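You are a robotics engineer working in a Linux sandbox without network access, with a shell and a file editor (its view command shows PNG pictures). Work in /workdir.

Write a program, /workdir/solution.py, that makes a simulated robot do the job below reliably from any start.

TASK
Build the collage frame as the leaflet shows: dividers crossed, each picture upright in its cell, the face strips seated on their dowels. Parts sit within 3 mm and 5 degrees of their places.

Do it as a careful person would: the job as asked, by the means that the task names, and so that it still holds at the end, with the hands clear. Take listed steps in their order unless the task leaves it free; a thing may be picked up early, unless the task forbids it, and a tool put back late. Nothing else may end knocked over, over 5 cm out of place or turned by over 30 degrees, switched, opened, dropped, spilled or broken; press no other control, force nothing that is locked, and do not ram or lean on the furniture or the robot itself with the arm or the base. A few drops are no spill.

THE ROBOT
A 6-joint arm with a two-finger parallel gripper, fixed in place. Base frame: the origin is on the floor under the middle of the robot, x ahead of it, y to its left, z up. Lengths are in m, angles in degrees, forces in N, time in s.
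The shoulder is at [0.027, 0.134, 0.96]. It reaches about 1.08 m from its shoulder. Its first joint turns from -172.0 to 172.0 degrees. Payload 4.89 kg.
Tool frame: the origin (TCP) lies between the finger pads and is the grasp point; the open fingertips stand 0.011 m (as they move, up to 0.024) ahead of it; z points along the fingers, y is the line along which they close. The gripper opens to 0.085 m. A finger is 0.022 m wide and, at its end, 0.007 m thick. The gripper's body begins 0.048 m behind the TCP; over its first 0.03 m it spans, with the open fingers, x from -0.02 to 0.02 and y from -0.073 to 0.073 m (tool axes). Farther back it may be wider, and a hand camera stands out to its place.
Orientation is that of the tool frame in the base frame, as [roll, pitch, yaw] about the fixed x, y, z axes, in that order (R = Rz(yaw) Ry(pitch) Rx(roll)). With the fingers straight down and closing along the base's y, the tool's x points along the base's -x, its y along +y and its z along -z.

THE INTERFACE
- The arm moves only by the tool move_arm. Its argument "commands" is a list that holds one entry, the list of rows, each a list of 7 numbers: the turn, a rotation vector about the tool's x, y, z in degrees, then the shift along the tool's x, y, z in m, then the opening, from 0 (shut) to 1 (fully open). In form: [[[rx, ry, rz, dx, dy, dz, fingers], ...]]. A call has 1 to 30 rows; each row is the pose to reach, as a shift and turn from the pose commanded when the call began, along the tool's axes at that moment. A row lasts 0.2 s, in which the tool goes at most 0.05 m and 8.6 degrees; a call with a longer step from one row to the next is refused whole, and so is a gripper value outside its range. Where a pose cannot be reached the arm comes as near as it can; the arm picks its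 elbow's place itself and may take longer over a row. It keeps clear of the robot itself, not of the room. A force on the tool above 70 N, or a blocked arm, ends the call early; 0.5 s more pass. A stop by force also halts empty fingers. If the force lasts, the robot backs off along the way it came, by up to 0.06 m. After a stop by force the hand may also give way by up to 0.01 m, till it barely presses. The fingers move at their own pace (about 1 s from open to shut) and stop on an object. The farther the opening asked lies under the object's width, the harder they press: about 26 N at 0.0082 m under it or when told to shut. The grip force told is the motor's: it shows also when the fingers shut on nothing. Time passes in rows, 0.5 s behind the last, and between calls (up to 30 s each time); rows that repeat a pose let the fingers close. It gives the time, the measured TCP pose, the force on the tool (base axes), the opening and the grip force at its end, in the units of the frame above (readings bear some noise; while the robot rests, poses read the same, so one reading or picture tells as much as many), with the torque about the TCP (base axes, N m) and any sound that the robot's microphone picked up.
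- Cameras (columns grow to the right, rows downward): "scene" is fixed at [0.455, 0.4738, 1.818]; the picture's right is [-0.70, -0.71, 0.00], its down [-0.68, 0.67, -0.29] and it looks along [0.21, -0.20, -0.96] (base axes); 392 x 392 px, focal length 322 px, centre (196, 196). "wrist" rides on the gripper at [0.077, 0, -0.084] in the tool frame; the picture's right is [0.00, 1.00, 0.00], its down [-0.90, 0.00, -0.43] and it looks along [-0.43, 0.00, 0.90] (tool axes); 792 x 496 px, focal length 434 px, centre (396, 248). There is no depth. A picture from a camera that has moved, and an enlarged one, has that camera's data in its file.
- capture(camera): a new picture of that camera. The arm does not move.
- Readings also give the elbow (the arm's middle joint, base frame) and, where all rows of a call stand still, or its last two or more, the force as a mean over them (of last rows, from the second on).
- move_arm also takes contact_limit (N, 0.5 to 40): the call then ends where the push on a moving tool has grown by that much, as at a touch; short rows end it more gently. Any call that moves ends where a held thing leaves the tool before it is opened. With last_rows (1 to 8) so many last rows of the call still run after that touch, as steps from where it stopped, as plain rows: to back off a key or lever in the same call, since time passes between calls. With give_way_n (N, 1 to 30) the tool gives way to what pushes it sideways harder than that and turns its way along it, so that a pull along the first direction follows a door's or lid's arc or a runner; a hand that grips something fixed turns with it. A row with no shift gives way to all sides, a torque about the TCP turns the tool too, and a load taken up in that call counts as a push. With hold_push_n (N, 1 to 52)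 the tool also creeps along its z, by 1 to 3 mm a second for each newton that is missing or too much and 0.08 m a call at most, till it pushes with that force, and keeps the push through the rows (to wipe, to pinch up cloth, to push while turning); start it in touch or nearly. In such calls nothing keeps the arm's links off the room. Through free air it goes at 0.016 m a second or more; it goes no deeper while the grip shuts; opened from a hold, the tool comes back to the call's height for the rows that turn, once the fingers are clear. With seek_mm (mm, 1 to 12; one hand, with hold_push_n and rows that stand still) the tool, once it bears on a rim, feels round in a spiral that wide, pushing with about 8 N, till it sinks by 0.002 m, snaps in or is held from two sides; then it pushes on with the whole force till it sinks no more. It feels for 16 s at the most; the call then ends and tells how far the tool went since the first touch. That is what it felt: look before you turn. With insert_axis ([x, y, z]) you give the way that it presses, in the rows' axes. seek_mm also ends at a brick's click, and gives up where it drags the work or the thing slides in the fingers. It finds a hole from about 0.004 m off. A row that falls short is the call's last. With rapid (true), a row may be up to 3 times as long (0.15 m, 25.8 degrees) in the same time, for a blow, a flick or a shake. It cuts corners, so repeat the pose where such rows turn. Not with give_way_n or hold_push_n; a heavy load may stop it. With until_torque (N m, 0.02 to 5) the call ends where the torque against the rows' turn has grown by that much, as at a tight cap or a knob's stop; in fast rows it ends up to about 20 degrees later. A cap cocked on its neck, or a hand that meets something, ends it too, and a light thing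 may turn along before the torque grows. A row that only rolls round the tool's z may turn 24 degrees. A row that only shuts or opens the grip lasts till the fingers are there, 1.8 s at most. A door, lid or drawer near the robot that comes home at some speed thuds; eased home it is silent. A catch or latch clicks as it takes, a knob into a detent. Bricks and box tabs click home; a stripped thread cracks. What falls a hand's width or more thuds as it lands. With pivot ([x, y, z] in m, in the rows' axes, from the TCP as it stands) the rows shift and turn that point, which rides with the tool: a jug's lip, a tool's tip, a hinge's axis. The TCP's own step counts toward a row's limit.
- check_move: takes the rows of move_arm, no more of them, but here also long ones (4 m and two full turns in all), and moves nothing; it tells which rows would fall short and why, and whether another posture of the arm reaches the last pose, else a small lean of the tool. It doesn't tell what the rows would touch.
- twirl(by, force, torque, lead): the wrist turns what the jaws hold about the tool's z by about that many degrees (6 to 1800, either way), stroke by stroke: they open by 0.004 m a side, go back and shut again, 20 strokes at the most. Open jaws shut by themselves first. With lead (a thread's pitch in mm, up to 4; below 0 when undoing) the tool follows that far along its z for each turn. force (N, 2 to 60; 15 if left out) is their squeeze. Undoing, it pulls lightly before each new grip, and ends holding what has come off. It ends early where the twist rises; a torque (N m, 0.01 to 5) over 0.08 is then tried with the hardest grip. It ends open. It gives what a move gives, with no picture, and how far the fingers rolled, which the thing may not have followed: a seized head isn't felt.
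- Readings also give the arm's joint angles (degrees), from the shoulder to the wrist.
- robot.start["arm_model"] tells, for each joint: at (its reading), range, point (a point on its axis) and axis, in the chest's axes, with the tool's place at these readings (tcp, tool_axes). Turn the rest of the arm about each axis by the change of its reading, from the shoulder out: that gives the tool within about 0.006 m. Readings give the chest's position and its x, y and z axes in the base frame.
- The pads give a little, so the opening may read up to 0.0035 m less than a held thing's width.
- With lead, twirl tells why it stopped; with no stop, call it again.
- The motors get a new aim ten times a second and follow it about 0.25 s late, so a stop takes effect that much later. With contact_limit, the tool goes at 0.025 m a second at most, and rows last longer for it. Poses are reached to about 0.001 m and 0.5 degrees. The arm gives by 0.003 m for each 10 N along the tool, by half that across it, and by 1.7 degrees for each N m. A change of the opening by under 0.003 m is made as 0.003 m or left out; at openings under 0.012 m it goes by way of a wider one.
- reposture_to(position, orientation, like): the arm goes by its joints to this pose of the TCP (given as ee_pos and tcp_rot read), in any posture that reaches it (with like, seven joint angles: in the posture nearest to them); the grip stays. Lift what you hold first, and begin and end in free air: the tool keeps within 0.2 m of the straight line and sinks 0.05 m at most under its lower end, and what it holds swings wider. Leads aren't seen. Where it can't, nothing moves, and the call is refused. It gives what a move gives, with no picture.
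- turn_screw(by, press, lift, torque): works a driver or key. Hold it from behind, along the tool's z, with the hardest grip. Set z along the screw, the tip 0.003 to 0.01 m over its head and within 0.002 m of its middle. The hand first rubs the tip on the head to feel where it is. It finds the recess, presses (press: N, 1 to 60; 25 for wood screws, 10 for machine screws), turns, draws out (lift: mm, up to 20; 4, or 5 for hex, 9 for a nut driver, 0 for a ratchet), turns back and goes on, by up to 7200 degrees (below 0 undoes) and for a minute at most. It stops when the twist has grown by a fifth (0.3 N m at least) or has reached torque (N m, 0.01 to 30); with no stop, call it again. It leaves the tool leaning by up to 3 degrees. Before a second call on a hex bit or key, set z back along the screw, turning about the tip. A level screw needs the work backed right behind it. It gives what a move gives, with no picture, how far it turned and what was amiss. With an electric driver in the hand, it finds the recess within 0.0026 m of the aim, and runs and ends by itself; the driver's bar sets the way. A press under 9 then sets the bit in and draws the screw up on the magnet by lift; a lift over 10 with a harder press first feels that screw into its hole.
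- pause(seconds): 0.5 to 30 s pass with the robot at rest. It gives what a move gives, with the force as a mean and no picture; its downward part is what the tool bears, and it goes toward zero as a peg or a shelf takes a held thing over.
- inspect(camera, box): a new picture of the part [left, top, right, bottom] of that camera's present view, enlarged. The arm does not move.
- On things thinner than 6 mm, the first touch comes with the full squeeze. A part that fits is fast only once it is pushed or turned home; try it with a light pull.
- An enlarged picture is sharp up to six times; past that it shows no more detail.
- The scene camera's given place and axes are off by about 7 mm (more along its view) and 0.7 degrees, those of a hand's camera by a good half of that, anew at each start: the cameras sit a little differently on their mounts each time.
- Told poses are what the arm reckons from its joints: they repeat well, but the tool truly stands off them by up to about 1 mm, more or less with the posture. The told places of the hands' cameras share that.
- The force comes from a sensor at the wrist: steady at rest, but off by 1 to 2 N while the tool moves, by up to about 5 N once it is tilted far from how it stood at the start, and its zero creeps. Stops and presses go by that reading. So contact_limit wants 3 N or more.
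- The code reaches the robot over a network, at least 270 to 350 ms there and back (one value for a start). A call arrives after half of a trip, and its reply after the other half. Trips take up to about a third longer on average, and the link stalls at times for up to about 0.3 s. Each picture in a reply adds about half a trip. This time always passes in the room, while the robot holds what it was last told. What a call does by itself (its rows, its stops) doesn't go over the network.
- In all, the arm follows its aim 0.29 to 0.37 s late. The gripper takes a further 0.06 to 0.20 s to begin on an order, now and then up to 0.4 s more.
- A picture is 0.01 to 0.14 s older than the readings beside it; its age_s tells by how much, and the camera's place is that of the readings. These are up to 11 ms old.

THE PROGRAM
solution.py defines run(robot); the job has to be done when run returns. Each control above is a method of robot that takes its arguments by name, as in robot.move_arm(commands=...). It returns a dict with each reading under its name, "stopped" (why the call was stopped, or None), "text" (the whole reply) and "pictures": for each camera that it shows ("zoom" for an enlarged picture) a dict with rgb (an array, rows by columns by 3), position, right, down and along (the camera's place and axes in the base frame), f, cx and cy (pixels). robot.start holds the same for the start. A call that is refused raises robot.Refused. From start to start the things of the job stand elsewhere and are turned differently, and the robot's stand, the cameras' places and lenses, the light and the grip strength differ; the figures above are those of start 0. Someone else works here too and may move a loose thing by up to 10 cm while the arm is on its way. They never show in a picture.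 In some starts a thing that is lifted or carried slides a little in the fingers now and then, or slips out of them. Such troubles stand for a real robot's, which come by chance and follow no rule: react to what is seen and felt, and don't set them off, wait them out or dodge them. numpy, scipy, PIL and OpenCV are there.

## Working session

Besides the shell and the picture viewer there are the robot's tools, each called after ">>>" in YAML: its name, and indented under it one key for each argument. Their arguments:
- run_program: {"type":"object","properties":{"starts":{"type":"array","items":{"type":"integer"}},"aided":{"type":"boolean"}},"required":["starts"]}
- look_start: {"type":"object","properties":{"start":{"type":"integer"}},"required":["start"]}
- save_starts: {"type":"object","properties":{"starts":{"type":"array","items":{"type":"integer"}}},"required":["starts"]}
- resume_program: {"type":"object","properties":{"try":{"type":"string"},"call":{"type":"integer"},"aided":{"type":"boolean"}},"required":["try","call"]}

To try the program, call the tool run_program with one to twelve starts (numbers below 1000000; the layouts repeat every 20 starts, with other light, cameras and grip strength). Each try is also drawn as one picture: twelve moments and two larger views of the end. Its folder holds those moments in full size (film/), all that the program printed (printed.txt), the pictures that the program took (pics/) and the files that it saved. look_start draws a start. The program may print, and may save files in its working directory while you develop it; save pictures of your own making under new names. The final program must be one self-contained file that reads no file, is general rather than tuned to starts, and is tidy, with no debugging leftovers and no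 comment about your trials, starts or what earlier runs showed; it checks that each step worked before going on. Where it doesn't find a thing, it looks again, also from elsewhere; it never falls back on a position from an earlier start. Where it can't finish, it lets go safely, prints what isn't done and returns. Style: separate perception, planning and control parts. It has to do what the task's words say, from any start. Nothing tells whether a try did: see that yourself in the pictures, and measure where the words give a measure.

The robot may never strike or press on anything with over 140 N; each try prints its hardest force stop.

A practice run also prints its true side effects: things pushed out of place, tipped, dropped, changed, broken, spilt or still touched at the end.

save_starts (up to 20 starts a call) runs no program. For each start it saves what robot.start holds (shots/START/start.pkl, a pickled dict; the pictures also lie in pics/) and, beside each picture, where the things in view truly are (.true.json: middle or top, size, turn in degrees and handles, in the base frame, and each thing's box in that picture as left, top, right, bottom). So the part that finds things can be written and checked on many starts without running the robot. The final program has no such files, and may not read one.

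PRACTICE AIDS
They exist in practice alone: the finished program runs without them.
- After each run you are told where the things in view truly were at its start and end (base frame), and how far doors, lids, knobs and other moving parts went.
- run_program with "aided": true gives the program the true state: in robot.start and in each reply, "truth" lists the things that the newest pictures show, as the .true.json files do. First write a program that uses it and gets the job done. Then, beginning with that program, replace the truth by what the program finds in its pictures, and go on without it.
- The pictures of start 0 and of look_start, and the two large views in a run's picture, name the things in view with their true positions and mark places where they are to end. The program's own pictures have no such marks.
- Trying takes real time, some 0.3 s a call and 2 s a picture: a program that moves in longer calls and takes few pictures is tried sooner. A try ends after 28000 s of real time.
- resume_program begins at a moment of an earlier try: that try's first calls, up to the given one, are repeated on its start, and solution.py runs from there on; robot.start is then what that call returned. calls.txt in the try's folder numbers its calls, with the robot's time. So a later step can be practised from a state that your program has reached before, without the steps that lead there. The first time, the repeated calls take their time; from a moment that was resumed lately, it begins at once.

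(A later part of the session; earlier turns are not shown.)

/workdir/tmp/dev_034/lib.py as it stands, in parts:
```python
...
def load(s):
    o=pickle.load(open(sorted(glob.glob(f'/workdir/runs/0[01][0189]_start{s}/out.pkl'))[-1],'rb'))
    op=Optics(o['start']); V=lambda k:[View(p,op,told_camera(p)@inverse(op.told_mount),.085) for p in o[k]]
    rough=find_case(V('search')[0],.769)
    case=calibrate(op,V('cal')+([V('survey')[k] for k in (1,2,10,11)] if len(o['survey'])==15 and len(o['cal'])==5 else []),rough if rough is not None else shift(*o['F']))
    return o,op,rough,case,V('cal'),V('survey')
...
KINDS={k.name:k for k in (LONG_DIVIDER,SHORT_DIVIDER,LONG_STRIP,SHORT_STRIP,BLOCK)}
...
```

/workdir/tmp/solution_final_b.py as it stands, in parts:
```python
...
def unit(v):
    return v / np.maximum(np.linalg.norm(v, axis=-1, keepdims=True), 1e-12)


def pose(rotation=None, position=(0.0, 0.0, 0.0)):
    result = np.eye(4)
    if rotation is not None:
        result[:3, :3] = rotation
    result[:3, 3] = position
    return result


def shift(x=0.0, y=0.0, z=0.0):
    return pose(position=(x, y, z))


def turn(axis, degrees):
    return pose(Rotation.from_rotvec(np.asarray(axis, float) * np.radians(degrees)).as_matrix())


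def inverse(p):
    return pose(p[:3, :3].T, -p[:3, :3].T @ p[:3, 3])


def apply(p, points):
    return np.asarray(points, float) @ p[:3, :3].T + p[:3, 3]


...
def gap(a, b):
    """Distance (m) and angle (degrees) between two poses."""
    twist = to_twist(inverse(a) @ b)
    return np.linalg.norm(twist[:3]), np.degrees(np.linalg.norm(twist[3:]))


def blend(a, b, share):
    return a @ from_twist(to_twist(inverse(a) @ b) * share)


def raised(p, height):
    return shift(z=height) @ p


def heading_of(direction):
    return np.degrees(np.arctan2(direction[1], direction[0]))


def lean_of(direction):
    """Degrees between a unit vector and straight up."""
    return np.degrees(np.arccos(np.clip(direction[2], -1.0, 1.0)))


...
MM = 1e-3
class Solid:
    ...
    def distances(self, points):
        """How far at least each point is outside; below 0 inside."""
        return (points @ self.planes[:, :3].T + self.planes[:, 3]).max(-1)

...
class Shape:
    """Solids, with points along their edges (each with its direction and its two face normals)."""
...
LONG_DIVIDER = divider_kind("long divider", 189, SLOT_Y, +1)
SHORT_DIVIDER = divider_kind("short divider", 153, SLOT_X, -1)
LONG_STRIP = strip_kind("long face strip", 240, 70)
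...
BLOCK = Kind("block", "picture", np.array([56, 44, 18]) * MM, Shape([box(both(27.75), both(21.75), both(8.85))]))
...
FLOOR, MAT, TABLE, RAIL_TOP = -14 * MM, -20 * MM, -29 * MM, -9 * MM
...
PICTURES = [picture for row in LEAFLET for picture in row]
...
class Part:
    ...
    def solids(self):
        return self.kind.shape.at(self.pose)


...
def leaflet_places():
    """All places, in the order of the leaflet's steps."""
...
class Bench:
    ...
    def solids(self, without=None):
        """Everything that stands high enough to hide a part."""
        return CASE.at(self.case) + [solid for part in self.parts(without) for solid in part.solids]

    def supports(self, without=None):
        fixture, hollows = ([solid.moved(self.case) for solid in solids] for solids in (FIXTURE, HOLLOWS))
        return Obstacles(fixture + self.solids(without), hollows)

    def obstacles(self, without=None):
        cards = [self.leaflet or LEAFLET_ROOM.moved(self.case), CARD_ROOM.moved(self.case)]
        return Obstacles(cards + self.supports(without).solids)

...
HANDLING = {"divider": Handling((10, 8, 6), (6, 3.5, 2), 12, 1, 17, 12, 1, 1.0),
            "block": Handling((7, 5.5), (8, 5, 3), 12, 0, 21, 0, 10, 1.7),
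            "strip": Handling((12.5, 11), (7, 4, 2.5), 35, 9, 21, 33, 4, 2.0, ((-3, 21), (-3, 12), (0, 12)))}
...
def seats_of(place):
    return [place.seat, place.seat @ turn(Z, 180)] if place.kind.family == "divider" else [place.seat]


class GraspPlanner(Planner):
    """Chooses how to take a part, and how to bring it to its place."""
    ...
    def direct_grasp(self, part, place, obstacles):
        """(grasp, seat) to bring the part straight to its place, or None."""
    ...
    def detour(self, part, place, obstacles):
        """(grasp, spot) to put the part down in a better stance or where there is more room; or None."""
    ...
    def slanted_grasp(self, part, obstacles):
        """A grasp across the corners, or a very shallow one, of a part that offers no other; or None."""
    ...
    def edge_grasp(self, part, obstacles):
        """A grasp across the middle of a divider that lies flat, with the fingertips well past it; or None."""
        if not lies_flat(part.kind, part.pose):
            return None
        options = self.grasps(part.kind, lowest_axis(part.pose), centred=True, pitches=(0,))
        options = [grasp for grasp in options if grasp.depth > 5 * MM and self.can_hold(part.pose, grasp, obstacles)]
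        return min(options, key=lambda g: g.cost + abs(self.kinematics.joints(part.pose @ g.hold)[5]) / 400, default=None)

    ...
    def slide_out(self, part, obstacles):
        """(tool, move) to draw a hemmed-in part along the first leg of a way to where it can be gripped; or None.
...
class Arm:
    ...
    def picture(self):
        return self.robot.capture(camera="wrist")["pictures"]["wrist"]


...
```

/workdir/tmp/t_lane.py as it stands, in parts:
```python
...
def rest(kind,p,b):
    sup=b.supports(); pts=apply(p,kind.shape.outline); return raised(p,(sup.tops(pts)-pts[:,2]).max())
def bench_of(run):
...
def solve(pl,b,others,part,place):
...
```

```bash
cd /workdir && cat tmp/t_lane.py; echo ------; cat dev/d_lane.py; echo ------; cat dev/d_log.py; echo -----; cat dev/t_plan.py; echo ----; cat dev/lib.py; echo ---; cat tmp/ed.py
```

```text
exec(open('/workdir/dev/lib.py').read())
from multiprocessing import Pool
def rest(kind,p,b):
    sup=b.supports(); pts=apply(p,kind.shape.outline); return raised(p,(sup.tops(pts)-pts[:,2]).max())
def bench_of(run):
    f=f'/workdir/tmp/bench_{run}.pkl'
    L,op,vs=loadlog(run,range(23) if not os.path.exists(f) else ())
    if not os.path.exists(f):
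        b=Bench(vs[21].case); b.leaflet=find_leaflet(vs[1:22],b); find_bars(vs[1:22],b,GOOD_FIT); find_blocks(vs[1:22],b,GOOD_FIT-.08)
        pickle.dump((b.case,b.leaflet.corners,[(p.kind.name,p.pose,p.picture and p.picture.name) for p in b.loose]),open(f,'wb'))
    case,leaf,loose=pickle.load(open(f,'rb')); b=Bench(case); b.leaflet=Solid(leaf)
    PIC={p.name:p for p in PICTURES}
    return L,op,b,[Part(KINDS[k],p,PIC.get(n)) for k,p,n in loose]
def solve(pl,b,others,part,place):
    kind=part.kind; steps=[]
    for n in range(5):
        b.loose=others+[part]; ob=b.obstacles(part)
        if pl.direct_grasp(part,place,ob): return steps+['done']
        if pl.edge_grasp(part,ob): return steps+['stand']
        if pl.detour(part,place,ob): return steps+['detour']
        if plan:=pl.slide_out(part,ob):
            part=replace(part,pose=plan[1]@part.pose); steps.append('slide%d'%round(np.linalg.norm(plan[1][:3,3])*1e3))
            if kind.family=='divider' and lean_of(part.pose[:3,2])>170: b.loose=others; part=replace(part,pose=rest(kind,part.pose@turn(X,90),b))
            continue
        if pl.slanted_grasp(part,ob): return steps+['slant']
        break
    return steps+['STUCK']
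def one(a):
    run,k,heading,roll,xs,ys=a
    L,op,b,loose=bench_of(run); pl=GraspPlanner(L['start'],op,b); place=b.places[k]; kind=place.kind
    others=list(loose)
    for i,q in enumerate(b.places[:k+1]):
        q.filled=i<k; c=next((o for o in others if q.takes(o)),None)
        if c: others.remove(c)
    out=[]; t0=time.time(); worst=0
    for y,x in itertools.product(ys,xs):
        b.loose=others; t=time.time()
        p=rest(kind,b.case@shift(x*MM,y*MM)@turn(Z,heading)@turn(X,roll),b)
        s=solve(pl,b,others,Part(kind,p,place.picture),place); worst=max(worst,time.time()-t)
        if s[-1] not in('done','stand'): out.append(f'({x},{y},{(p[2,3]-b.case[2,3])*1e3:.0f}) '+'+'.join(s))
        elif len(s)>1: out.append(f'({x},{y}) '+'+'.join(s[:-1]))
    return f'{run} k{k} h{heading} r{roll} [{time.time()-t0:.0f}s worst {worst:.0f}s]: '+'; '.join(out)
if __name__=='__main__':
    run=sys.argv[1]; bench_of(run)
    jobs=eval(sys.argv[2])
    for r in Pool(2).imap(one,[(run,*j) for j in jobs]): print(r,flush=True)
------
def _build(s):
    s.look_round(); b=s.bench
    rng=np.random.default_rng(int(abs(b.case[0,3])*1e6))
    part=min((p for p in b.loose if p.kind is LONG_DIVIDER),key=lambda p:np.linalg.norm(apply(inverse(b.case),p.pose[:3,3])[:2]-(-.14,0)))
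    part=find_again(s.look_closely(part.pose),part,b) or part
    b.loose=[p for p in b.loose if not overlap(p,part)]+[part]
    ob=b.obstacles(part); g,_=s.planner.direct_grasp(part,b.places[0],ob)
    s.pick(part,g)
    x=rng.uniform(-116,-112); y=rng.uniform(-4,4)
    way=np.sign((inverse(b.case)@part.pose)[1,0])
    for h in np.arange(8,30,1.):
        p=b.case@shift((x-4)*MM,y*MM,MAT+h*MM)@turn(Y,-38)@turn(Z,90*way)
        if s.planner.can_hold(p,replace(g,opening=g.width+RELEASE),ob,0.6*MM): break
    _say('STAGE',round(x,1),round(y,1),h)
    s.lower(p); s.release(); s.recover(b.places[0]); _say('STAGED')
    s.do_step(b.places[:2])
Builder.build=_build
------
# ---- dev hooks
import pickle, time, traceback
_LOG={'views':[],'events':[]}
_T=[0.0]; _N=[0]
def _say(*a):
    line=f'[{_N[0]} {_T[0]:.0f}s] '+' '.join(str(x) for x in a); _LOG['events'].append(line); open('events.txt','a').write(line+'\n')
def _tw(t): return np.r_[t[:3]*1e3,np.degrees(t[3:])].round(2).tolist()
def _wrap(owner,name,after):
    get=(lambda: owner[name]) if isinstance(owner,dict) else (lambda: getattr(owner,name))
    f=get()
    def g(*a,**k):
        r=f(*a,**k); after(r,*a,**k); return r
    if isinstance(owner,dict): owner[name]=g
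    else: setattr(owner,name,g)
_G=globals(); _B=[None]
def _c(p): return _tw(to_twist(inverse(_B[0].bench.case)@p))
def _note(r,s,reply):
    _T[0]=reply['time_s']; _N[0]+=1
    if reply.get('stopped') and 'as much as was asked' not in reply['stopped']: _say('   stopped:',reply['stopped'][:50],reply['force'])
    if 'sound' in reply and reply['sound']: _say('   sound',reply['sound'])
_wrap(Arm,'note',_note)
_TR=[[]]
def _pic(s):
    r=s.robot.capture(camera='wrist'); _N[0]+=1; _TR[0]=r.get('truth',[]); return r['pictures']['wrist']
Arm.picture=_pic
def _true(p):
    if not _TR[0]: return ''
    t=min(_TR[0],key=lambda t:np.linalg.norm(p[:3,3]-t['centre'])); e=(t['centre']-p[:3,3])*1e3
    return 'TRUE d%s dyaw %.1f tilt %s/%.1f'%(e.round(1).tolist(),(t['yaw']-heading_of(p[:3,0])+90)%180-90,t['tilt'],lean_of(p[:3,2])) if np.linalg.norm(e)<40 else 'TRUE none'
_lu=Arm.line_up
def _l(s,goal,m):
    M=[]; r=_lu(s,goal,lambda t:(M.append(round(float(m(t)),1)),m(t))[1]); _say('  line_up',r,M); return r
Arm.line_up=_l
def _look(r,s): r.n=len(_LOG['views']); _LOG['views'].append((None,r.tool,r.width,r.focal,r.centre,s.bench.case.copy(),s.held and (s.held.kind.name,s.held.pose.copy())))
_wrap(Scout,'look',_look)
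_wrap(_G,'track_held',lambda r,v,h:_say('  held v%d q%.2f'%(v.n,r.quality),_tw(to_twist(inverse(v.tool)@r.pose@inverse(h.pose))),'w%.1f'%(v.width*1e3),'at',_c(r.pose)[:3],_true(r.pose)))
_wrap(_G,'track_part',lambda r,v,p,o:_say('  lying v%d q%.2f'%(v.n,r.quality),_tw(to_twist(inverse(p.pose)@r.pose))))
_wrap(_G,'track_case',lambda r,v,b,o=():_say('  case v%d'%v[0].n,r if r is None else _tw(to_twist(inverse(b.case)@r))))
_wrap(_G,'find_again',lambda r,v,p,b,*a:_say(' again',p.name,[x.n for x in v],r and (r.name,round(float(r.merit),2),_c(r.pose),_true(r.pose))))
_wrap(_G,'height_above',lambda r,*a:_say('  height %.1f'%(r*1e3)))
_wrap(Scout,'take_stock',lambda r,s,v,*a:_say('stock',len(s.bench.loose),'missing',[p.name for p in s.bench.missing()]))
#_wrap(Arm,'settle',lambda r,s,g,**k:_say('  settle',_tw(np.r_[(s.tool-g)[:3,3],to_twist(inverse(g)@s.tool)[3:]])))
_wrap(Arm,'feel',lambda r,s,g,**k:_say('  feel',r,((s.tool-g)[:3,3]*1e3).round(1).tolist(),s.force.tolist()))
_wrap(GraspPlanner,'detour',lambda r,*a:_say(' detour',r and (round(r[0].cost,1),_c(r[1]))))
_wrap(GraspPlanner,'slide_out',lambda r,*a:_say(' slide',r and (r[1][:3,3]*1e3).round(0).tolist()))
_wrap(GraspPlanner,'upswing',lambda r,s,h:_say(' upswing',r and _c(r(0)),h.pose[1,2].round(1)))
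_wrap(Builder,'stand_up',lambda r,*a:_say(' STOOD'))
_wrap(Builder,'put_down',lambda r,s,p:_say(' PUT',_c(p)))
_pick=Builder.pick
def _p(s,part,g,*a,**k): _say('PICK',part.name,'cost %.1f'%g.cost,'open %.0f'%(g.opening*1e3),_tw(to_twist(g.hold@inverse(DOWN)))); return _pick(s,part,g,*a,**k)
Builder.pick=_p
_wrap(Builder,'level_on_rim',lambda r,s,b:_say('  levelled',_tw(to_twist(s.held.pose))[:3]))
_wrap(_G,'track_seated',lambda r,v,p,o:_say('  seat v%d q%.2f'%(v[0].n,r.quality),_tw(to_twist(inverse(p.pose)@r.pose)),_true(r.pose)))
_wrap(Builder,'confirm',lambda r,s,p:_say('SEATED',p.name))
_wrap(Arm,'close_on',lambda r,s,*w:r or _say('  close',r,s.width))
_wrap(Builder,'press',lambda r,s,p:_say(' PRESSED'))
_mi=Mishap.__init__
def _m(s,*a): _mi(s,*a); _say('MISHAP',*a)
Mishap.__init__=_m
_bi=Builder.__init__
def _b(s,robot): _bi(s,robot); _B[0]=s
Builder.__init__=_b
_run=run
def run(robot):
    t0=time.time()
    try: _run(robot)
    except Exception: _say(traceback.format_exc()); print(traceback.format_exc()[-100:])
    b=_B[0]; o=b.optics; _LOG['optics']=(o.told_mount,o.error,o.gains,o.level); _LOG['start']={k:v for k,v in robot.start.items()}
    _LOG['filled']=[p.filled for p in b.bench.places]; _LOG['loose']=[(p.kind.name,p.pose,p.picture and p.picture.name) for p in b.bench.loose]; _LOG['case']=b.bench.case
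    pickle.dump(_LOG,open('log.pkl','wb'))
    print('filled',sum(_LOG['filled']),'mishaps',sum('MISHAP' in e for e in _LOG['events']),'real %.0f'%(time.time()-t0))
-----
exec(open('/workdir/dev/lib.py').read())
for s in map(int,sys.argv[1:]):
    o,op,rough,case,cal,sv=load(s); b=Bench(case)
    f=f'/workdir/tmp/bench{s}.pkl'
    if not os.path.exists(f):
        find_bars(sv+cal,b,GOOD_FIT); find_blocks(sv+cal,b,GOOD_FIT-.08); pickle.dump([(p.kind.name,p.pose,p.picture and PICTURES.index(p.picture),p.merit) for p in b.loose],open(f,'wb'))
    b.loose=[Part(KINDS[k],p,None if i is None else PICTURES[i],m) for k,p,i,m in pickle.load(open(f,'rb'))]
    pl=GraspPlanner(o['start'],op,b); b.leaflet=find_leaflet(sv+cal,b)
    for place in b.places:
        parts=sorted(filter(place.takes,b.loose),key=lambda p:lean_of(p.pose[:3,2])//12)
        if not parts: print(s,'no',place.name); place.filled=True; continue
        part=parts[0]
        if place.kind.family=='strip' and lean_of(part.pose[:3,2])>12 and place is not b.places[-1] and not hasattr(place,'late'): place.late=1; b.places.append(place); continue
        for k in range(5):
            t=time.time(); ob=b.obstacles(part); r=pl.direct_grasp(part,place,ob)
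            if r:
                if r[0].cost>3 or time.time()-t>2: print(s,part.name,'direct cost %.1f t %.1f'%(r[0].cost,time.time()-t))
                break
            g=pl.edge_grasp(part,ob)
            if g:
                path=pl.upswing(replace(part,pose=inverse(g.hold)))
                print(s,part.name,'edge',g.cost,path and path(0)[:3,3],'t %.1f'%(time.time()-t)); break
            d=pl.detour(part,place,ob)
            print(s,part.name,'lean %.0f'%lean_of(part.pose[:3,2]),(inverse(case)@part.pose)[:3,3],'detour',d and (round(d[0].cost,1),(inverse(case)@d[1])[:3,3],round(lean_of(d[1][:3,2])),round(lean_of(-(d[1]@d[0].hold)[:3,2]))),'t %.1f'%(time.time()-t))
            if not d:
                t=time.time(); d=pl.slide_out(part,ob); print('   slide',d and d[1],'t %.1f'%(time.time()-t))
                if not d: break
                part.pose=shift(*d[1])@part.pose; continue
            L=lean_of(d[1][:3,2]); part.pose=d[1]
            if 1<L<50 or 91<L<120: part.pose=shift(*d[1][:2,3],case[2,3]+RAIL_TOP+(.009 if L<50 else .015))@turn(Z,heading_of(d[1][:3,0]))@turn(X,0 if L<50 else 90)
        b.loose.remove(part); place.filled=True
----
import glob,pickle,sys,os,time
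for f in sorted(glob.glob('/workdir/dev/p[0-9]*.py')): exec(compile(open(f).read(),f,'exec'))
sys.path.insert(0,'/workdir/dev')
from mont import mont
np.set_printoptions(precision=4,suppress=True,linewidth=160)
def load(s):
    o=pickle.load(open(sorted(glob.glob(f'/workdir/runs/0[01][0189]_start{s}/out.pkl'))[-1],'rb'))
    op=Optics(o['start']); V=lambda k:[View(p,op,told_camera(p)@inverse(op.told_mount),.085) for p in o[k]]
    rough=find_case(V('search')[0],.769)
    case=calibrate(op,V('cal')+([V('survey')[k] for k in (1,2,10,11)] if len(o['survey'])==15 and len(o['cal'])==5 else []),rough if rough is not None else shift(*o['F']))
    return o,op,rough,case,V('cal'),V('survey')
def draw(view,items,zoom=3,box=None,pad=25):
    """items: (shape,pose,style[,others]) -> enlarged crop with traced points (green matched / red not)"""
    P=np.vstack([view.project(apply(i[1],i[0].corners)) for i in items])
    l,t=np.maximum(P.min(0)-pad,0).astype(int); r,b=np.minimum(P.max(0)+pad,view.rgb.shape[1::-1]).astype(int)
    if box is not None: l,t,r,b=box
    if r-l<10 or b-t<10: return None
    im=cv2.resize(np.ascontiguousarray(view.rgb[t:b,l:r]),None,fx=zoom,fy=zoom,interpolation=cv2.INTER_CUBIC)
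    for it in items:
        line=trace(view,it[0],it[1],it[2],it[3] if len(it)>3 else ())
        if not len(line.local): continue
        off,w=find_edges(view,it[2],line,2)
        for p,o_,w_ in zip(line.pixels,off,w):
            c=(0,255,0) if w_>.5 and abs(o_)<1.2 else (255,0,0) if w_<=.5 else (255,0,255)
            cv2.circle(im,tuple((((p-[l,t])+.5)*zoom*8-4).astype(int)),8,c,-1,shift=3)
    return im
KINDS={k.name:k for k in (LONG_DIVIDER,SHORT_DIVIDER,LONG_STRIP,SHORT_STRIP,BLOCK)}
def loadlog(run,only=None):
    L=pickle.load(open(sorted(glob.glob(f'/workdir/runs/{run}*/log.pkl'))[-1],'rb'))
    op=Optics(L['start']); op.told_mount,op.error,op.gains,op.level=L['optics']
    vs=[]
    files=sorted(glob.glob(sorted(glob.glob(f'/workdir/runs/{run}*/'))[-1]+'pics/*_wrist.png'),key=lambda f:int(os.path.basename(f).split('_')[0]))[-len(L['views']):]
    for (png,tool,width,f,c,case,held),file in zip(L['views'],files):
        v=View.__new__(View); v.optics=op; v.width=width; v.rgb=cv2.imdecode(png,1) if png is not None else cv2.imread(file)[...,::-1].copy() if only is None or len(vs) in only else None; v.focal=f; v.centre=c; v.tool=tool; v.case=case
        v.held=held and Part(KINDS[held[0]],held[1]); vs.append(v)
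    return L,op,vs
def save(name,ims,cols=2):
    ims=[i for i in ims if i is not None]
    h=max(i.shape[0] for i in ims); w=max(i.shape[1] for i in ims); rows=(len(ims)+cols-1)//cols
    M=np.zeros((h*rows,w*cols,3),np.uint8)
    for k,i in enumerate(ims): M[k//cols*h:k//cols*h+i.shape[0],k%cols*w:k%cols*w+i.shape[1]]=i
    cv2.imwrite(f'/workdir/tmp/{name}.png',M[...,::-1])
---
def sub(f,a,b,n=1):
    p='/workdir/dev/'+f; s=open(p).read(); assert s.count(a)>=1,(f,a); assert n==0 or s.count(a)==n,(f,a,s.count(a)); open(p,'w').write(s.replace(a,b))
def between(f,a,b,new):
    p='/workdir/dev/'+f; s=open(p).read(); i=s.index(a); j=s.index(b,i) if b else len(s); open(p,'w').write(s[:i]+new+s[j:])
```

```bash
cd /workdir && cat dev/p2_shapes.py dev/p5_arm.py dev/p6_job.py
```

```text
# ======================================================================================
# Shapes: the kit, the bench fixture and the hand, as unions of convex solids
# ======================================================================================

MM = 1e-3


class Solid:
    """A convex body, given by its corners."""

    def __init__(self, corners, planes=None):
        self.corners = np.asarray(corners, float)
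        if planes is None:
            planes = ConvexHull(self.corners).equations
            planes = planes[np.unique(np.round(planes, 5) + 0.0, axis=0, return_index=True)[1]]
        self.planes, self.middle = planes, self.corners.mean(0)
        self.radius = np.linalg.norm(self.corners - self.middle, axis=1).max()

    def moved(self, p):
        normals = self.planes[:, :3] @ p[:3, :3].T
        return Solid(apply(p, self.corners), np.column_stack([normals, self.planes[:, 3] - normals @ p[:3, 3]]))

    def distances(self, points):
        """How far at least each point is outside; below 0 inside."""
        return (points @ self.planes[:, :3].T + self.planes[:, 3]).max(-1)

    def edges(self):
        """Each edge as its two ends and the normals of its two faces."""
        on = np.abs(self.corners @ self.planes[:, :3].T + self.planes[:, 3]) < 1e-6
        for i, j in itertools.combinations(range(len(self.corners)), 2):
            faces = np.flatnonzero(on[i] & on[j])
            if len(faces) == 2:
                yield self.corners[i], self.corners[j], self.planes[faces[0], :3], self.planes[faces[1], :3]

    def span(self, origins, rays, margin=0.0):
        """Where each line origin + t * ray enters and leaves; it misses if that is not in order."""
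        rate = rays @ self.planes[:, :3].T
        rate = np.where(np.abs(rate) < 1e-9, 1e-9, rate)
        t = (margin - origins @ self.planes[:, :3].T - self.planes[:, 3]) / rate
        return np.where(rate < 0, t, -np.inf).max(-1), np.where(rate > 0, t, np.inf).min(-1)


def hidden(eye, points, solids, margin=0.0, until=0.998):
    """Which points have one of the solids between them and the eye."""
    result = np.zeros(len(points), bool)
    rays = unit(points - eye)
    for solid in solids if len(points) else ():
        offset = solid.middle - eye
        if offset @ offset - (rays @ offset).max() ** 2 > (solid.radius + 2 * MM) ** 2:
            continue
        enter, leave = solid.span(eye, points - eye, margin)
        result |= (enter < leave) & (enter < until) & (leave > 0)
    return result


class Obstacles:
    """Solids to keep clear of, and hollows that are cut out of them."""

    def __init__(self, solids, hollows=()):
        self.solids, self.hollows = solids, hollows
        self.low = np.array([solid.corners.min(0) for solid in solids])
        self.high = np.array([solid.corners.max(0) for solid in solids])

    def clearance(self, points, enough=0.01):
        """The least distance from any of the points, up to enough; below 0 if one lies inside."""
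        low, high, least = self.low - enough, self.high + enough, enough
        for hollow in self.hollows:
            points = points[hollow.distances(points) > 0]
        for k in np.flatnonzero(np.all((low < points.max(0)) & (high > points.min(0)), 1)):
            near = points[np.all((points > low[k]) & (points < high[k]), 1)]
            least = self.solids[k].distances(near).min(initial=least)
        return least

    def tops(self, points):
        """The height of the highest solid on the plumb line through each point; 0 where there is none."""
        spans = [solid.span(points * (1, 1, 0), Z) for solid in self.solids]
        return np.max([np.where(enter < leave, leave, 0.0) for enter, leave in spans], 0)


def box(x, y, z):
    """A box from its ranges in mm."""
    return Solid(np.array(list(itertools.product(x, y, z))) * MM)


def both(value):
    return (-value, value)


class Shape:
    """Solids, with points along their edges (each with its direction and its two face normals)."""

    def __init__(self, solids, edges=None, spacing=3 * MM):
        self.solids, self.corners = solids, np.vstack([solid.corners for solid in solids])
        rows = []
        for a, b, first, second in edges or [edge for solid in solids for edge in solid.edges()]:
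            length = np.linalg.norm(b - a)
            count = max(int(length / spacing), 3 if length > 3.5 * MM else 1)
            rows += [[a + (b - a) * (k + 1) / (count + 1), unit(b - a), first, second] for k in range(count)]
        self.points, self.tangents, self.first, self.second = np.swapaxes(rows, 0, 1)
        self.outline = np.vstack([self.points, self.corners])
        x = self.points[:, 0]
        self.ends = np.sign(x) * (np.abs(self.tangents[:, 0]) < 0.9) * (np.abs(x) > 0.68 * self.corners[:, 0].max())

    def at(self, p):
        return [solid.moved(p) for solid in self.solids]


@dataclass(eq=False)
class Kind:
    """A sort of part. Its x runs along its length and its z is up in the finished frame."""

    family: str
    name: str
    size: np.ndarray
    shape: Shape
    marks: np.ndarray = None    # x of the notches or dowels
    notch_side: int = 0

    @property
    def body(self):
        """Its solids without the dowels."""
        return self.shape.solids[:2 if self.family == "strip" else None]


def prism_edges(near, far, caps):
    """The edges of a body between two like outlines; caps holds the normals of the outlines' faces."""
    sides = unit(np.cross(np.roll(near, -1, 0) - near, far - near))
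    edges = list(zip(near, far, sides, np.roll(sides, 1, 0)))
    for loop, cap in zip((near, far), caps):
        edges += zip(loop, np.roll(loop, -1, 0), sides, itertools.repeat(cap))
    return edges


def divider_kind(name, length, notch, notch_side):
    """Two notches of half its height open to the top (+1) or to the bottom (-1)."""
    stops = [-length / 2, -notch - 2.4, -notch + 2.4, notch - 2.4, notch + 2.4, length / 2]
    solids = [box(both(length / 2), both(2), (0, -7 * notch_side))]
    solids += [box(stops[k:k + 2], both(2), (0, 7 * notch_side)) for k in (0, 2, 4)]
    outline = notch_side * np.column_stack([np.repeat(stops, 2), [-7, 7, 7, 0, 0, 7, 7, 0, 0, 7, 7, -7]])
    faces = [np.insert(outline, 1, y, axis=1) * MM for y in both(2)]
    shape = Shape(solids, prism_edges(*faces, both(Y)))
    return Kind("divider", name, np.array([length, 4, 14]) * MM, shape, np.array(both(notch)) * MM, notch_side)


# A face strip's section in mm, as a picture shows it; +y is its thin inner lip, and its dowels hang from z = -9.
STRIP_BODY = [(9, 6), (6.5, 7.5), (3.5, 8.3), (-11.5, 8.8), (-14.1, 8.2), (-14.5, 7), (-14.5, -9), (9, -9)]
STRIP_LIP = [(9, -1.6), (14.8, -1.6), (14.8, 2.1), (9, 6)]
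BEAD, DOWEL_Y, DOWEL_LENGTH = (7.8, 7.2), -3.0, 9.0


def strip_kind(name, length, dowel):
    """A moulding with mitred ends, on two dowels."""
    def corners(section, end):
        return np.array([(end * (length / 2 - 15 - y), y, z) for y, z in section]) * MM

    solids = [Solid(np.vstack([corners(section, end) for end in both(1)])) for section in (STRIP_BODY, STRIP_LIP)]
    solids += [box((x - 2.7, x + 2.7), (DOWEL_Y - 2.7, DOWEL_Y + 2.7), (-9 - DOWEL_LENGTH, -9)) for x in both(dowel)]
    ends = [corners(STRIP_BODY + STRIP_LIP[:-1], end) for end in both(1)]
    shape = Shape(solids, prism_edges(*ends, [unit(end * X + Y) for end in both(1)]))
    return Kind("strip", name, np.array([length, 30, 18]) * MM, shape, np.array(both(dowel)) * MM)


SLOT_X, SLOT_Y = 24.67, 30.67
LONG_DIVIDER = divider_kind("long divider", 189, SLOT_Y, +1)
SHORT_DIVIDER = divider_kind("short divider", 153, SLOT_X, -1)
LONG_STRIP = strip_kind("long face strip", 240, 70)
SHORT_STRIP = strip_kind("short face strip", 204, 52)
BLOCK = Kind("block", "picture", np.array([56, 44, 18]) * MM, Shape([box(both(27.75), both(21.75), both(8.85))]))

# The case's own axes: the origin is level with its rim, x follows its red arrow, y is to the left.
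FLOOR, MAT, TABLE, RAIL_TOP = -14 * MM, -20 * MM, -29 * MM, -9 * MM
HOLES = np.array([(x, y, 0) for a, b in ((90, 70), (52, 108)) for x in both(a) for y in both(b)]) * MM
SLOTS = np.array([(x, y, 0) for a, b in ((SLOT_X, 93), (75, SLOT_Y)) for x in both(a) for y in both(b)]) * MM
HOLLOWS = [box(both(6), both(6), (-16, -1)).moved(shift(*middle)) for middle in (*HOLES, *SLOTS)]
ARROW = np.array([0.048, 0.0, FLOOR])


def case_shape():
    """The rim's top is outlined: its border, the opening with its slots, and the dowel holes."""
    def slotted(half, across, slot):
        steps = [(-half, 0)] + [p for s in both(slot) for p in ((s - 2.4, 0), (s - 2.4, 5), (s + 2.4, 5), (s + 2.4, 0))]
        return np.array([(across + depth, along) for along, depth in steps])

    ends, sides = slotted(90, 72, SLOT_Y), slotted(72, 90, SLOT_X) @ [[0, 1], [-1, 0]]
    circle = 3.25 * np.array([(np.cos(a), np.sin(a)) for a in np.arange(12) * np.pi / 6])
    loops = [np.array([(102, 120), (102, -120), (-102, -120), (-102, 120)]), np.vstack([ends, sides, -ends, -sides])]
    edges = []
    for loop in loops + [hole[:2] / MM + circle for hole in HOLES]:
        corners = np.column_stack([loop, np.zeros(len(loop))]) * MM
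        edges += [(a, b, Z, np.cross(Z, unit(b - a))) for a, b in zip(corners, np.roll(corners, -1, 0))]
    solids = [box(both(102), both(120), (-30, -14))]     # taken together with the mat below it
    solids += [box((s * 72, s * 102), both(120), (-30, 0)) for s in both(1)]
    solids += [box(both(72), (s * 90, s * 120), (-30, 0)) for s in both(1)]
    return Shape(solids, edges, spacing=5 * MM)


CASE = case_shape()

FULL_OPENING = 0.085


def fingertip(width):
    """How far the fingertips stand ahead of the TCP; they swing forward as they close."""
    return np.sqrt(0.05715 ** 2 - (width / 2 - 0.0055) ** 2) - 0.03256


def finger_solids(width):
    """Pads, their backing and the links of both fingers, in the tool's axes."""
    h, t = width / 2 / MM, fingertip(width) / MM
    knuckle_y, knuckle_z = np.interp(h, [0, 15, 42.5], [56, 60, 63]), np.interp(h, [0, 15, 42.5], [-66, -73, -87])
    outlines = [(11, [(h, t), (h + 7, t), (h + 7, t - 38), (h, t - 38)]),
                (7, [(h + 7, t - 6), (h + 11.5, t - 6), (h + 13.5, t - 12), (h + 13.5, t - 42), (h + 7, t - 42)]),
                (13.5, [(h, t - 38), (h + 13, t - 38), (h + 32, t - 47), (knuckle_y + 6, knuckle_z + 3),
                        (knuckle_y + 3, knuckle_z - 6), (h, t - 55)]),
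                (19.5, [(h, t - 48), (h + 13, t - 52), (20, -80), (6, -80)])]
    return [Solid([np.array([x, side * y, z]) * MM for y, z in outline for x in both(depth)])
            for depth, outline in outlines for side in both(1)]


PALM = [Solid([np.array([x, side * y, z]) * MM for y, z in ((20, -50), (43, -82), (38, -105))
               for side in both(1) for x in both(15)]),
        Solid([np.array([40 * np.cos(a), 40 * np.sin(a), z]) * MM
               for a in np.arange(12) * np.pi / 6 for z in (-104, -190)]),
        box((61, 95), both(18), (-120, -85)),
        box((-66, -30), both(19), (-124, -84))]


# ======================================================================================
# Control: the arm
# ======================================================================================

class Mishap(Exception):
    """A step did not go as planned; it is worth looking again and trying anew."""


class Arm:
    """Moves the tool to poses in the base frame."""

    def __init__(self, robot):
        self.robot, self.opening = robot, FULL_OPENING
        self.note(robot.start)
        self.aim = self.tool    # the commanded pose, from which the rows count
        self.grip = None        # the least and the most that the thing in the fingers may measure across

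    def note(self, reply):
        self.tool, self.width, self.force = told_tool(reply), reply["gripper_width"], np.array(reply["force"])

    def spans(self, *widths):
        """Whether the fingers stand as they would on a thing of this width, or of one between these."""
        return max(min(widths) - 5 * MM, 1.2 * MM) < self.width < max(widths) + 2.5 * MM

    def follow(self, path, **options):
        """Runs through the poses. Returns why it was stopped, or None."""
        for first in range(0, len(path), 30):
            stretch = path[first:first + 30]
            steps = [to_twist(inverse(self.aim) @ tool) for tool in stretch]
            rows = [np.r_[np.degrees(t[3:]), t[:3], self.opening / FULL_OPENING].tolist() for t in steps]
            try:
                reply = self.robot.move_arm(commands=[rows], **options)
            except self.robot.Refused as refusal:
                raise Mishap(f"a move was refused ({refusal})") from refusal
            self.note(reply)
            distance, angle = gap(stretch[-1], self.tool)
            astray = reply["stopped"] or distance > 1.5 * MM or angle > 0.8
            self.aim = blend(stretch[-1], self.tool, 1.0 if astray else 0.25)
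            if self.grip and not self.spans(*self.grip):
                self.grip = None
                raise Mishap("the part slipped out of the fingers")
            if reply["stopped"]:
                return reply["stopped"]
        return None

    def move(self, goal, step=0.015):
        return self.follow(straight(self.aim, goal, step) + [goal])

    def feel(self, goal, limit=5.0, step=0.004, via=()):
        """Goes straight to the goal unless it touches something. Returns whether it was stopped."""
        return self.follow(polyline([self.aim, *via, goal], step), contact_limit=limit) is not None

    def settle(self, goal):
        for _ in range(3):
            distance, angle = gap(self.tool, goal)
            if distance > 0.8 * MM or angle > 0.5:
                self.move(goal)

    def line_up(self, goal, misfit):
        """Comes down to the goal till misfit(tool) is about 1 or less. Returns whether it touched something.

        The arm moves in whole millimetres and half degrees. A small wobble on the way changes what is left over."""
        above = raised(goal, 0.009)
        for attempt in range(20):
            roll, pitch = turn(X, (-2.5, 2.5)[attempt % 2]), turn(Y, (1.7, -1.7)[attempt % 2])
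            wobble = [above, above @ roll, above @ roll @ pitch, above @ pitch] if attempt else []
            path = straight(self.aim, above, 0.005) + wobble + [above] + straight(above, goal, 0.003) + [goal]
            if self.follow(path, contact_limit=5.0):
                return True
            if misfit(self.tool) < 1 + attempt / 15:
                break
        return False

    def set_opening(self, width):
        self.opening, self.grip = float(np.clip(width, 0.0, FULL_OPENING)), None
        self.follow([self.aim] * (3 + int(abs(self.width - self.opening) / 0.015)))

    def close_on(self, *widths):
        """Shuts the fingers. Returns whether they hold a thing of this width, or of one between these."""
        self.set_opening(0.0)
        self.grip = widths if self.spans(*widths) else None
        return self.grip is not None

    def picture(self):
        return self.robot.capture(camera="wrist")["pictures"]["wrist"]


# ======================================================================================
# Control: looking about
# ======================================================================================

BENCH_GUESS = shift(0.72, 0.17, 0.769)      # only tells where to look first
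SEARCH = [(0.04, 0.0), (0.04, 0.25), (0.04, -0.25), (-0.12, 0.12), (-0.12, -0.12), (0.04, 0.5), (0.04, -0.5)]
CALIBRATION = [(0.0, 0.13, 0.29, 0, 10), (0.08, 0.0, 0.27, 90, 20), (0.0, 0.0, 0.25, 160, 0), (0.0, 0.0, 0.23, 0, 32),
               (0.0, -0.13, 0.29, 0, 10), (-0.11, 0.0, 0.28, -100, 15)]
SURVEY = ([(-0.13, y, 0, 5) for y in (-0.38, -0.14, 0.14, 0.40)] + [(0.07, y, 0, 12) for y in (0.45, 0.22, -0.20, -0.40)]
          + [(x, y, heading, 15) for x, y, heading in ((-0.10, -0.42, -80), (0.0, -0.25, -80), (-0.12, -0.08, -80),
                                                       (-0.12, 0.12, 80), (0.0, 0.28, 80), (-0.10, 0.42, 80), (0.0, 0.52, 70))])
AROUND = [(-0.05, 0.0, 0, -5), (0.05, 0.0, 0, 25), (0.0, 0.06, 70, 22), (0.0, -0.06, -70, 22)]


class Scout:
    """Carries the hand camera about and keeps the picture of the bench up to date."""

    def __init__(self, robot):
        self.arm, self.optics, self.bench = Arm(robot), Optics(robot.start), Bench(BENCH_GUESS)
        self.planner = GraspPlanner(robot.start, self.optics, self.bench)
        self.held = None    # the part in the hand, with its pose in the tool's axes

    def travel(self, goal):
        points = hand_points(max(self.arm.width, self.arm.opening), self.held)
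        path = self.planner.route(self.arm.aim, goal, points)
        if path is None:
            raise Mishap("found no free way for the arm")
        stopped = self.arm.follow(path + [goal])
        if stopped:
            raise Mishap(f"the arm was stopped on its way ({stopped})")

    def look(self):
        return View(self.arm.picture(), self.optics, self.arm.tool, self.arm.width)

    def look_at(self, sights):
        """Views of (point, distance, heading, tilt), as far as they can be reached."""
        views = []
        for sight in sights:
            tool = self.planner.viewpoint(*sight)
            if tool is not None and self.planner.route(self.arm.aim, tool, hand_points(self.arm.opening)):
                self.travel(tool)
                views.append(self.look())
        return views

    def locate_case(self):
        """Finds the case and calibrates the hand camera on it."""
        for distance, (x, y) in itertools.product((0.5, 0.42), SEARCH):
            self.bench.case = BENCH_GUESS
            for view in self.look_at([(BENCH_GUESS[:3, 3] + (x, y, 0), distance, 0, 12)]):
                rough = find_case(view, BENCH_GUESS[2, 3])
                if rough is not None:
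                    self.bench.case = rough
                    views = self.look_at([(apply(rough, (x, y, 0)), *sight) for x, y, *sight in CALIBRATION])
                    case = calibrate(self.optics, views, rough)
                    if case is not None:
                        self.bench.case = case
                        return views
        raise Mishap("the frame's case was not found")

    def measure_case(self, views, in_front=()):
        case = track_case(views, self.bench, in_front)
        if case is not None:
            self.bench.case = case

    def survey(self, swing=0):
        sights = [(apply(self.bench.case, (x, y, MAT)), 0.35, heading + swing, tilt) for x, y, heading, tilt in SURVEY]
        return self.look_at(sights)

    def take_stock(self, views, least=GOOD_FIT):
        find_bars(views, self.bench, least)
        find_blocks(views, self.bench, least - 0.08)

    def look_round(self):
        """Finds the case, the leaflet and the loose parts."""
        views = self.locate_case() + self.survey()
        self.bench.leaflet = find_leaflet(views, self.bench)
        self.take_stock(views)

    def look_closely(self, p, distance=0.22):
        """Views of a part at p from two sides, with its length across the picture."""
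        outward = heading_of(p[:3, 3] - self.planner.kinematics.base)
        heading = outward + (heading_of(p[:3, 0]) - outward) % 180 - 90
        return self.look_at([(p[:3, 3], distance, heading, tilt) for tilt in (-12, 32)])

    def search_around(self, point):
        """Looks anew at everything near a point, and for whatever is missing there."""
        outward = heading_of(point - self.planner.kinematics.base)
        views = self.look_at([(point + (x, y, 0), 0.3, outward + heading, tilt) for x, y, heading, tilt in AROUND])
        self.measure_case(views)
        for part in [part for part in self.bench.loose if np.linalg.norm(part.pose[:3, 3] - point) < 0.16]:
            self.update(part, find_again(facing(views, part.kind, part.pose, 4), part, self.bench))
        self.take_stock(views)

    def update(self, part, seen):
        """Replaces what was known of a part by what was seen of it, which may be nothing."""
        self.bench.loose = [other for other in self.bench.loose
                            if other is not part and not (seen and seen.picture and other.picture is seen.picture)]
        if seen:
            self.bench.loose.append(seen)

    def awkwardness(self, part):
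        """What lies on the frame has to go first; what is hemmed in or has to be turned over goes last."""
        on_frame = np.all(np.abs(apply(inverse(self.bench.case), part.pose[:3, 3])[:2]) < (0.11, 0.13))
        return -1.0 if on_frame else self.planner.difficulty(part) + (part.merit < GOOD_FIT + 0.15) / 2

    def find(self, place):
        """A part for this place, measured from close by. If none is known, it looks all over and in the place itself."""
        for attempt in range(6):
            in_place = Part(place.kind, self.bench.target(place), place.picture) if attempt % 3 == 1 else None
            part = min(filter(place.takes, self.bench.loose), key=self.awkwardness, default=in_place)
            if part is None:
                views = self.survey(swing=25 * (attempt // 2 - 1))
                self.measure_case(views)
                self.take_stock(views, FAINT_FIT)
                if not any(map(place.takes, self.bench.loose)):
                    self.bench.refuted.clear()
                continue
            seen = find_again(self.look_closely(part.pose), part, self.bench, FAINT_FIT if part is in_place else GOOD_FIT)
            self.update(part, seen)
            if seen and place.takes(seen):
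                return seen
            self.bench.refuted.append(part)
            self.search_around(part.pose[:3, 3])
        raise Mishap(f"no {place.name} was found")
```

```bash
cd /workdir && ls -d runs/03[1-3]* runs/02[6-9]* runs/030* | tr '\n' ' '; ls tmp/bench_*; nproc; cat > tmp/t_316.py <<'E'
import sys
src=open('/workdir/tmp/t_lane.py').read().split("if __name__")[0]; exec(src)
L,op,b,loose=bench_of('033_start116'); pl=GraspPlanner(L['start'],op,b); place=b.places[0]; kind=place.kind
others=[p for p in loose if not (p.kind is LONG_DIVIDER and lean_of(p.pose[:3,2])<10)]
print([(p.name,(apply(inverse(b.case),p.pose[:3,3])*1e3).round()) for p in others if p.kind.family!='block'])
for x in (-107,-108,-109,-110,-111,-112):
  for y in (-2,0,3):
    b.loose=others
    p=b.case@shift(x*MM,y*MM,MAT+2*MM)@turn(Z,-90)@turn(X,-90)
    t=time.time(); print(x,y,solve(pl,b,others,Part(kind,p),place),round(time.time()-t,1),flush=True)
E
OMP_NUM_THREADS=1 timeout 550 python3 tmp/t_316.py
```

```text
runs/026_start20 runs/026_start22 runs/026_start25 runs/026_start30 runs/026_start33 runs/026_start35 runs/026_start38 runs/026_start39 runs/027_start38 runs/028_start32 runs/028_start36 runs/028_start55 runs/028_start58 runs/029_start41 runs/029_start43 runs/029_start44 runs/029_start46 runs/029_start47 runs/029_start48 runs/029_start49 runs/029_start51 runs/030_start54 runs/030_start56 runs/030_start57 runs/030_start60 runs/030_start63 runs/030_start70 runs/030_start73 runs/030_start79 runs/031_start61 runs/031_start62 runs/031_start65 runs/031_start71 runs/031_start72 runs/031_start75 runs/031_start78 runs/031_start83 runs/032_start84 runs/032_start86 runs/032_start87 runs/032_start90 runs/032_start92 runs/032_start93 runs/032_start96 runs/032_start99 runs/033_start108 runs/033_start112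 runs/033_start116 runs/033_start118 runs/033_start132 runs/033_start136 runs/033_start97 tmp/bench_037_start244.pkl
2
[('long face strip', array([  0., 188.,  -0.])), ('short face strip', array([  0., 256.,   0.])), ('short face strip', array([  0., 324.,  -0.])), ('long face strip', array([-75., 410.,   0.])), ('short divider', array([-150.,  280.,  -13.])), ('short divider', array([-215.,  216.,  -21.])), ('long divider', array([-220.,   38.,  -23.]))]
-107 -2 ['STUCK'] 11.4
-107 0 ['slide9', 'slide60', 'detour'] 4.4
-107 3 ['STUCK'] 11.4
-108 -2 ['STUCK'] 11.4
-108 0 ['slide9', 'slide60', 'detour'] 4.6
-108 3 ['STUCK'] 11.4
-109 -2 ['STUCK'] 11.4
-109 0 ['slide9', 'slide60', 'detour'] 5.0
-109 3 ['STUCK'] 11.8
-110 -2 ['STUCK'] 11.2
-110 0 ['slide6', 'slide60', 'detour'] 4.3
-110 3 ['STUCK'] 11.5
-111 -2 ['slide9', 'slide60', 'detour'] 5.0
-111 0 ['slide6', 'slide60', 'detour'] 4.5
-111 3 ['slide9', 'slide60', 'detour'] 4.7
-112 -2 ['slide9', 'slide60', 'detour'] 5.1
-112 0 ['slide6', 'slide60', 'detour'] 4.8
-112 3 ['slide9', 'slide60', 'detour'] 4.7
```

```bash
cd /workdir && cp -r dev tmp/dev_041 && cat > tmp/t_drop.py <<'E'
# python3 tmp/t_drop.py gen RUN...   -> simulates drops along the carry paths, caches resting poses
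# python3 tmp/t_drop.py solve FAMILY RUN...  -> planner on the cached poses
import sys
exec(open('/workdir/tmp/t_lane.py').read().split("def solve")[0])
def body_points(kind):
    pts=[kind.shape.outline]
    if kind.family=='divider':
        x=np.linspace(-.5,.5,50)*kind.size[0]; pts+=[np.array([(a,s*.002,-kind.notch_side*.001) for a in x for s in (-1,1)])]
    if kind.family=='block':
        s=kind.size/2-.0002; g=np.linspace(-1,1,9)[1:-1]
        for ax in range(3):
            o=[k for k in range(3) if k!=ax]
            for sg in (-1,1):
                q=np.zeros((49,3)); q[:,ax]=sg*s[ax]; q[:,o]=np.array(list(itertools.product(g,g)))*s[o]; pts.append(q)
    if kind.family=='strip':
        pts+=[Shape(kind.shape.solids[2:],spacing=4*MM).outline]
    return np.vstack(pts)
def drop(kind,p,sup,v=np.zeros(3),w=np.zeros(3),T=1.0):
    pts=body_points(kind); s=kind.size; I=np.array([s[1]**2+s[2]**2,s[0]**2+s[2]**2,s[0]**2+s[1]**2])/12
    R=p[:3,:3].copy(); c=p[:3,3].copy(); v=v.copy(); w=w.copy(); dt=4e-4; still=0
    for n in range(int(T/dt)):
        r=pts@R.T; P=c+r
        if n%25==0:
            near=[sup.solids[k] for k in np.flatnonzero(np.all((sup.low-.015<P.max(0))&(sup.high+.015>P.min(0)),1))]
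            cand=[(so,np.flatnonzero(so.distances(P)<.003+.012*(np.linalg.norm(v)+np.linalg.norm(w)*.1))) for so in near]; cand=[x for x in cand if len(x[1])]
        F=np.array([0,0,-9.81]); Tq=np.zeros(3); C=[]
        for so,idx in cand:
            d=P[idx]@so.planes[:,:3].T+so.planes[:,3]; j=d.argmax(1); dd=d[np.arange(len(idx)),j]; m=dd<0
            if m.any():
                for h in sup.hollows:
                    if np.linalg.norm(h.middle-c)<.15 and kind.family=='strip': m&=h.distances(P[idx])>0
                C.append((idx[m],-dd[m],so.planes[j[m],:3]))
        if C and sum(len(x[0]) for x in C):
            idx,pen,N=(np.concatenate(x) for x in zip(*C)); k=1/len(idx)
            vel=v+np.cross(w,r[idx]); vn=(vel*N).sum(1); fn=np.maximum(k*(1.2e5*np.minimum(pen,.002)-170*vn),0)
            vt=vel-vn[:,None]*N; sp=np.linalg.norm(vt,axis=1)+1e-9
            f=fn[:,None]*N-(np.minimum(.5*fn,k*500*sp)/sp)[:,None]*vt
            F=F+f.sum(0); Tq=np.cross(r[idx],f).sum(0)
        v+=F*dt; w+=R@((R.T@Tq)/I)*dt; c+=v*dt; R=cv2.Rodrigues(w*dt)[0]@R
        still=still+1 if np.linalg.norm(v)<.004 and np.linalg.norm(w)<.2 and n>100 else 0
        if still>120 or c[2]<.6: break
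    return pose(R,c)
def states(run):
    L,op,b,loose=bench_of(run); pl=GraspPlanner(L['start'],op,b); b.loose=list(loose)
    return L,op,b,pl
PIC={p.name:p for p in PICTURES}
def gen(run):
    L,op,b,pl=states(run); rng=np.random.default_rng(len(run)+int(run.split('start')[1])); out=[]
    for k,place in enumerate(b.places):
        part=min(filter(place.takes,b.loose),key=pl.difficulty,default=None)
        if part is None: place.filled=True; continue
        b.loose.remove(part); kind=part.kind
        seat=b.case@min(seats_of(place),key=lambda s:gap(b.case@s,part.pose)[1])
        a=shift(*part.pose[:2,3],b.case[2,3]+.028+kind.size[2]/2+.009*(kind.family=='strip'))@turn(Z,heading_of(part.pose[:3,0]))
        e=seat@shift(y=-HANDLING[kind.family].aside*MM); e=raised(e,a[2,3]-e[2,3]); sup=b.supports()
        for n in range({'divider':22,'block':5,'strip':9}[kind.family]):
            share=np.clip(rng.uniform(-.15,1.15),0,1); p=blend(a,e,share)
            v=unit(e[:3,3]-a[:3,3])*rng.uniform(0,.2)*(0<share<1)+rng.normal(0,.03,3)*(1,1,0)
            p=p@turn(Y,rng.normal(0,4))@turn(X,rng.normal(0,8))@turn(Z,rng.normal(0,1.5))
            w=p[:3,:3]@(rng.normal(0,1,3)*((8,1.5,.4) if kind.family!='block' else (4,4,1)))
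            q=drop(kind,p,sup,v,w)
            out.append((k,[(o.kind.name,o.pose,o.picture and o.picture.name) for o in b.loose],q))
        place.filled=True
    pickle.dump(out,open(f'/workdir/tmp/drops_{run}.pkl','wb')); return run,len(out)
def chain(pl,b,others,part,place):
    kind=part.kind; steps=[]
    for n in range(6):
        b.loose=others+[part]; ob=b.obstacles(part)
        if any(np.less(gap(part.pose,b.case@seat),(4*MM,10)).all() for seat in seats_of(place)): return steps+['home']
        if pl.direct_grasp(part,place,ob): return steps+['done']
        if pl.edge_grasp(part,ob): return steps+['stand']
        if pl.detour(part,place,ob): return steps+['detour']
        if plan:=pl.slide_out(part,ob):
            steps.append('slide%d'%round(np.linalg.norm(plan[1][:3,3])*1e3)); p=plan[1]@part.pose; b.loose=others
            if kind.family=='divider' and lean_of(p[:3,2])>170: p=p@turn(X,90)
            part=replace(part,pose=drop(kind,rest(kind,p,b) if kind.family=='divider' and lean_of(part.pose[:3,2])>170 else p,b.supports(),T=.4))
            continue
        if pl.slanted_grasp(part,ob): return steps+['slant']
        if hasattr(pl,'make_room') and (plan:=pl.make_room(part)):
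            others=[replace(o,pose=plan[2]) if o is plan[0] else o for o in others]; steps.append('moved '+plan[0].name); continue
        break
    return steps+['STUCK']
def setup(run,i):
    L,op,b,pl=states(run); k,loose,q=pickle.load(open(f'/workdir/tmp/drops_{run}.pkl','rb'))[i]
    for j,place in enumerate(b.places): place.filled=j<k
    others=[Part(KINDS[a],p,PIC.get(n)) for a,p,n in loose]; place=b.places[k]; part=Part(place.kind,q,place.picture); b.loose=others+[part]
    return pl,b,others,part,place
def describe(b,part):
    c=inverse(b.case)@part.pose; e=Rotation.from_matrix(c[:3,:3]).as_euler('xyz',degrees=True)
    return f'{part.name} at {(c[:3,3]*1e3).round().astype(int).tolist()} rpy {e.round().astype(int).tolist()}'
def job(a):
    run,i=a; pl,b,others,part,place=setup(run,i); t=time.time()
    if part.pose[2,3]<.7: return run,i,['floor'],describe(b,part),0
    return run,i,chain(pl,b,others,part,place),describe(b,part),time.time()-t
if __name__=='__main__':
    from collections import Counter
    if sys.argv[1]=='gen':
        for r in Pool(2).imap(gen,sys.argv[2:]): print(r,flush=True)
    else:
        fam=sys.argv[2]; places=leaflet_places()
        jobs=[(run,i) for run in sys.argv[3:] for i,d in enumerate(pickle.load(open(f'/workdir/tmp/drops_{run}.pkl','rb'))) if fam in ('all',places[d[0]].kind.family)]
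        if sys.argv[1]=='again': jobs=[(r[0],r[1]) for r in pickle.load(open(f'/workdir/tmp/solved_{fam}.pkl','rb')) if r[2][-1] in('STUCK','slant') or len(r[2])>1]
        res=[]
        for r in Pool(2).imap(job,jobs):
            res.append(r)
            if r[2][-1] in('STUCK','floor') or r[4]>25: print(r[0],r[1],'+'.join(r[2]),r[3],'%.0fs'%r[4],flush=True)
        print(Counter('+'.join(x.rstrip('0123456789') for x in r[2]) for r in res))
        if sys.argv[1]=='solve': pickle.dump(res,open(f'/workdir/tmp/solved_{fam}.pkl','wb'))
E
cat > tmp/x.py <<'E'
exec(open('/workdir/tmp/t_drop.py').read().split("if __name__")[0])
L,op,b,pl=states('033_start116'); sup=b.supports(); rng=np.random.default_rng(0)
for kind,x,y,h in [(LONG_DIVIDER,-112,0,-90),(LONG_DIVIDER,-120,2,-90),(LONG_DIVIDER,-60,5,-90),(LONG_DIVIDER,0,8,-90),(SHORT_DIVIDER,-60,170,-50),(BLOCK,-60,-40,20),(LONG_STRIP,0,60,30)]:
    t=time.time(); q=drop(kind,b.case@shift(x*MM,y*MM,.04)@turn(Z,h)@turn(X,7),sup,np.array([.05,0,0]),np.array([0,5.,0])); print(describe(b,Part(kind,q)),round(time.time()-t,1))
E
OMP_NUM_THREADS=1 timeout 500 python3 tmp/x.py
```

```text
long divider at [-122, 0, -18] rpy [90, 0, -90] 0.1
long divider at [-122, 2, -13] rpy [180, 0, -91] 0.4
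long divider at [-46, 5, -5] rpy [-90, 4, -93] 0.1
long divider at [13, 6, -5] rpy [-90, 4, -90] 0.1
short divider at [-51, 174, 9] rpy [-87, 5, -58] 0.3
picture at [-55, -39, 4] rpy [5, 16, 19] 0.1
long face strip at [-7, 66, 13] rpy [-51, 0, 39] 1.0
```

```bash
cd /workdir && export OMP_NUM_THREADS=1 && time timeout 570 python3 tmp/t_drop.py gen 033_start116 037_start244 030_start60 031_start71 030_start73 033_start108 031_start61 033_start112
```

```text
('033_start116', 169)
('037_start244', 155)
('030_start60', 169)
('031_start71', 169)
('030_start73', 147)
('033_start108', 169)
('031_start61', 169)
('033_start112', 169)
real	5m40.754s
user	10m59.262s
sys	0m1.159s
```

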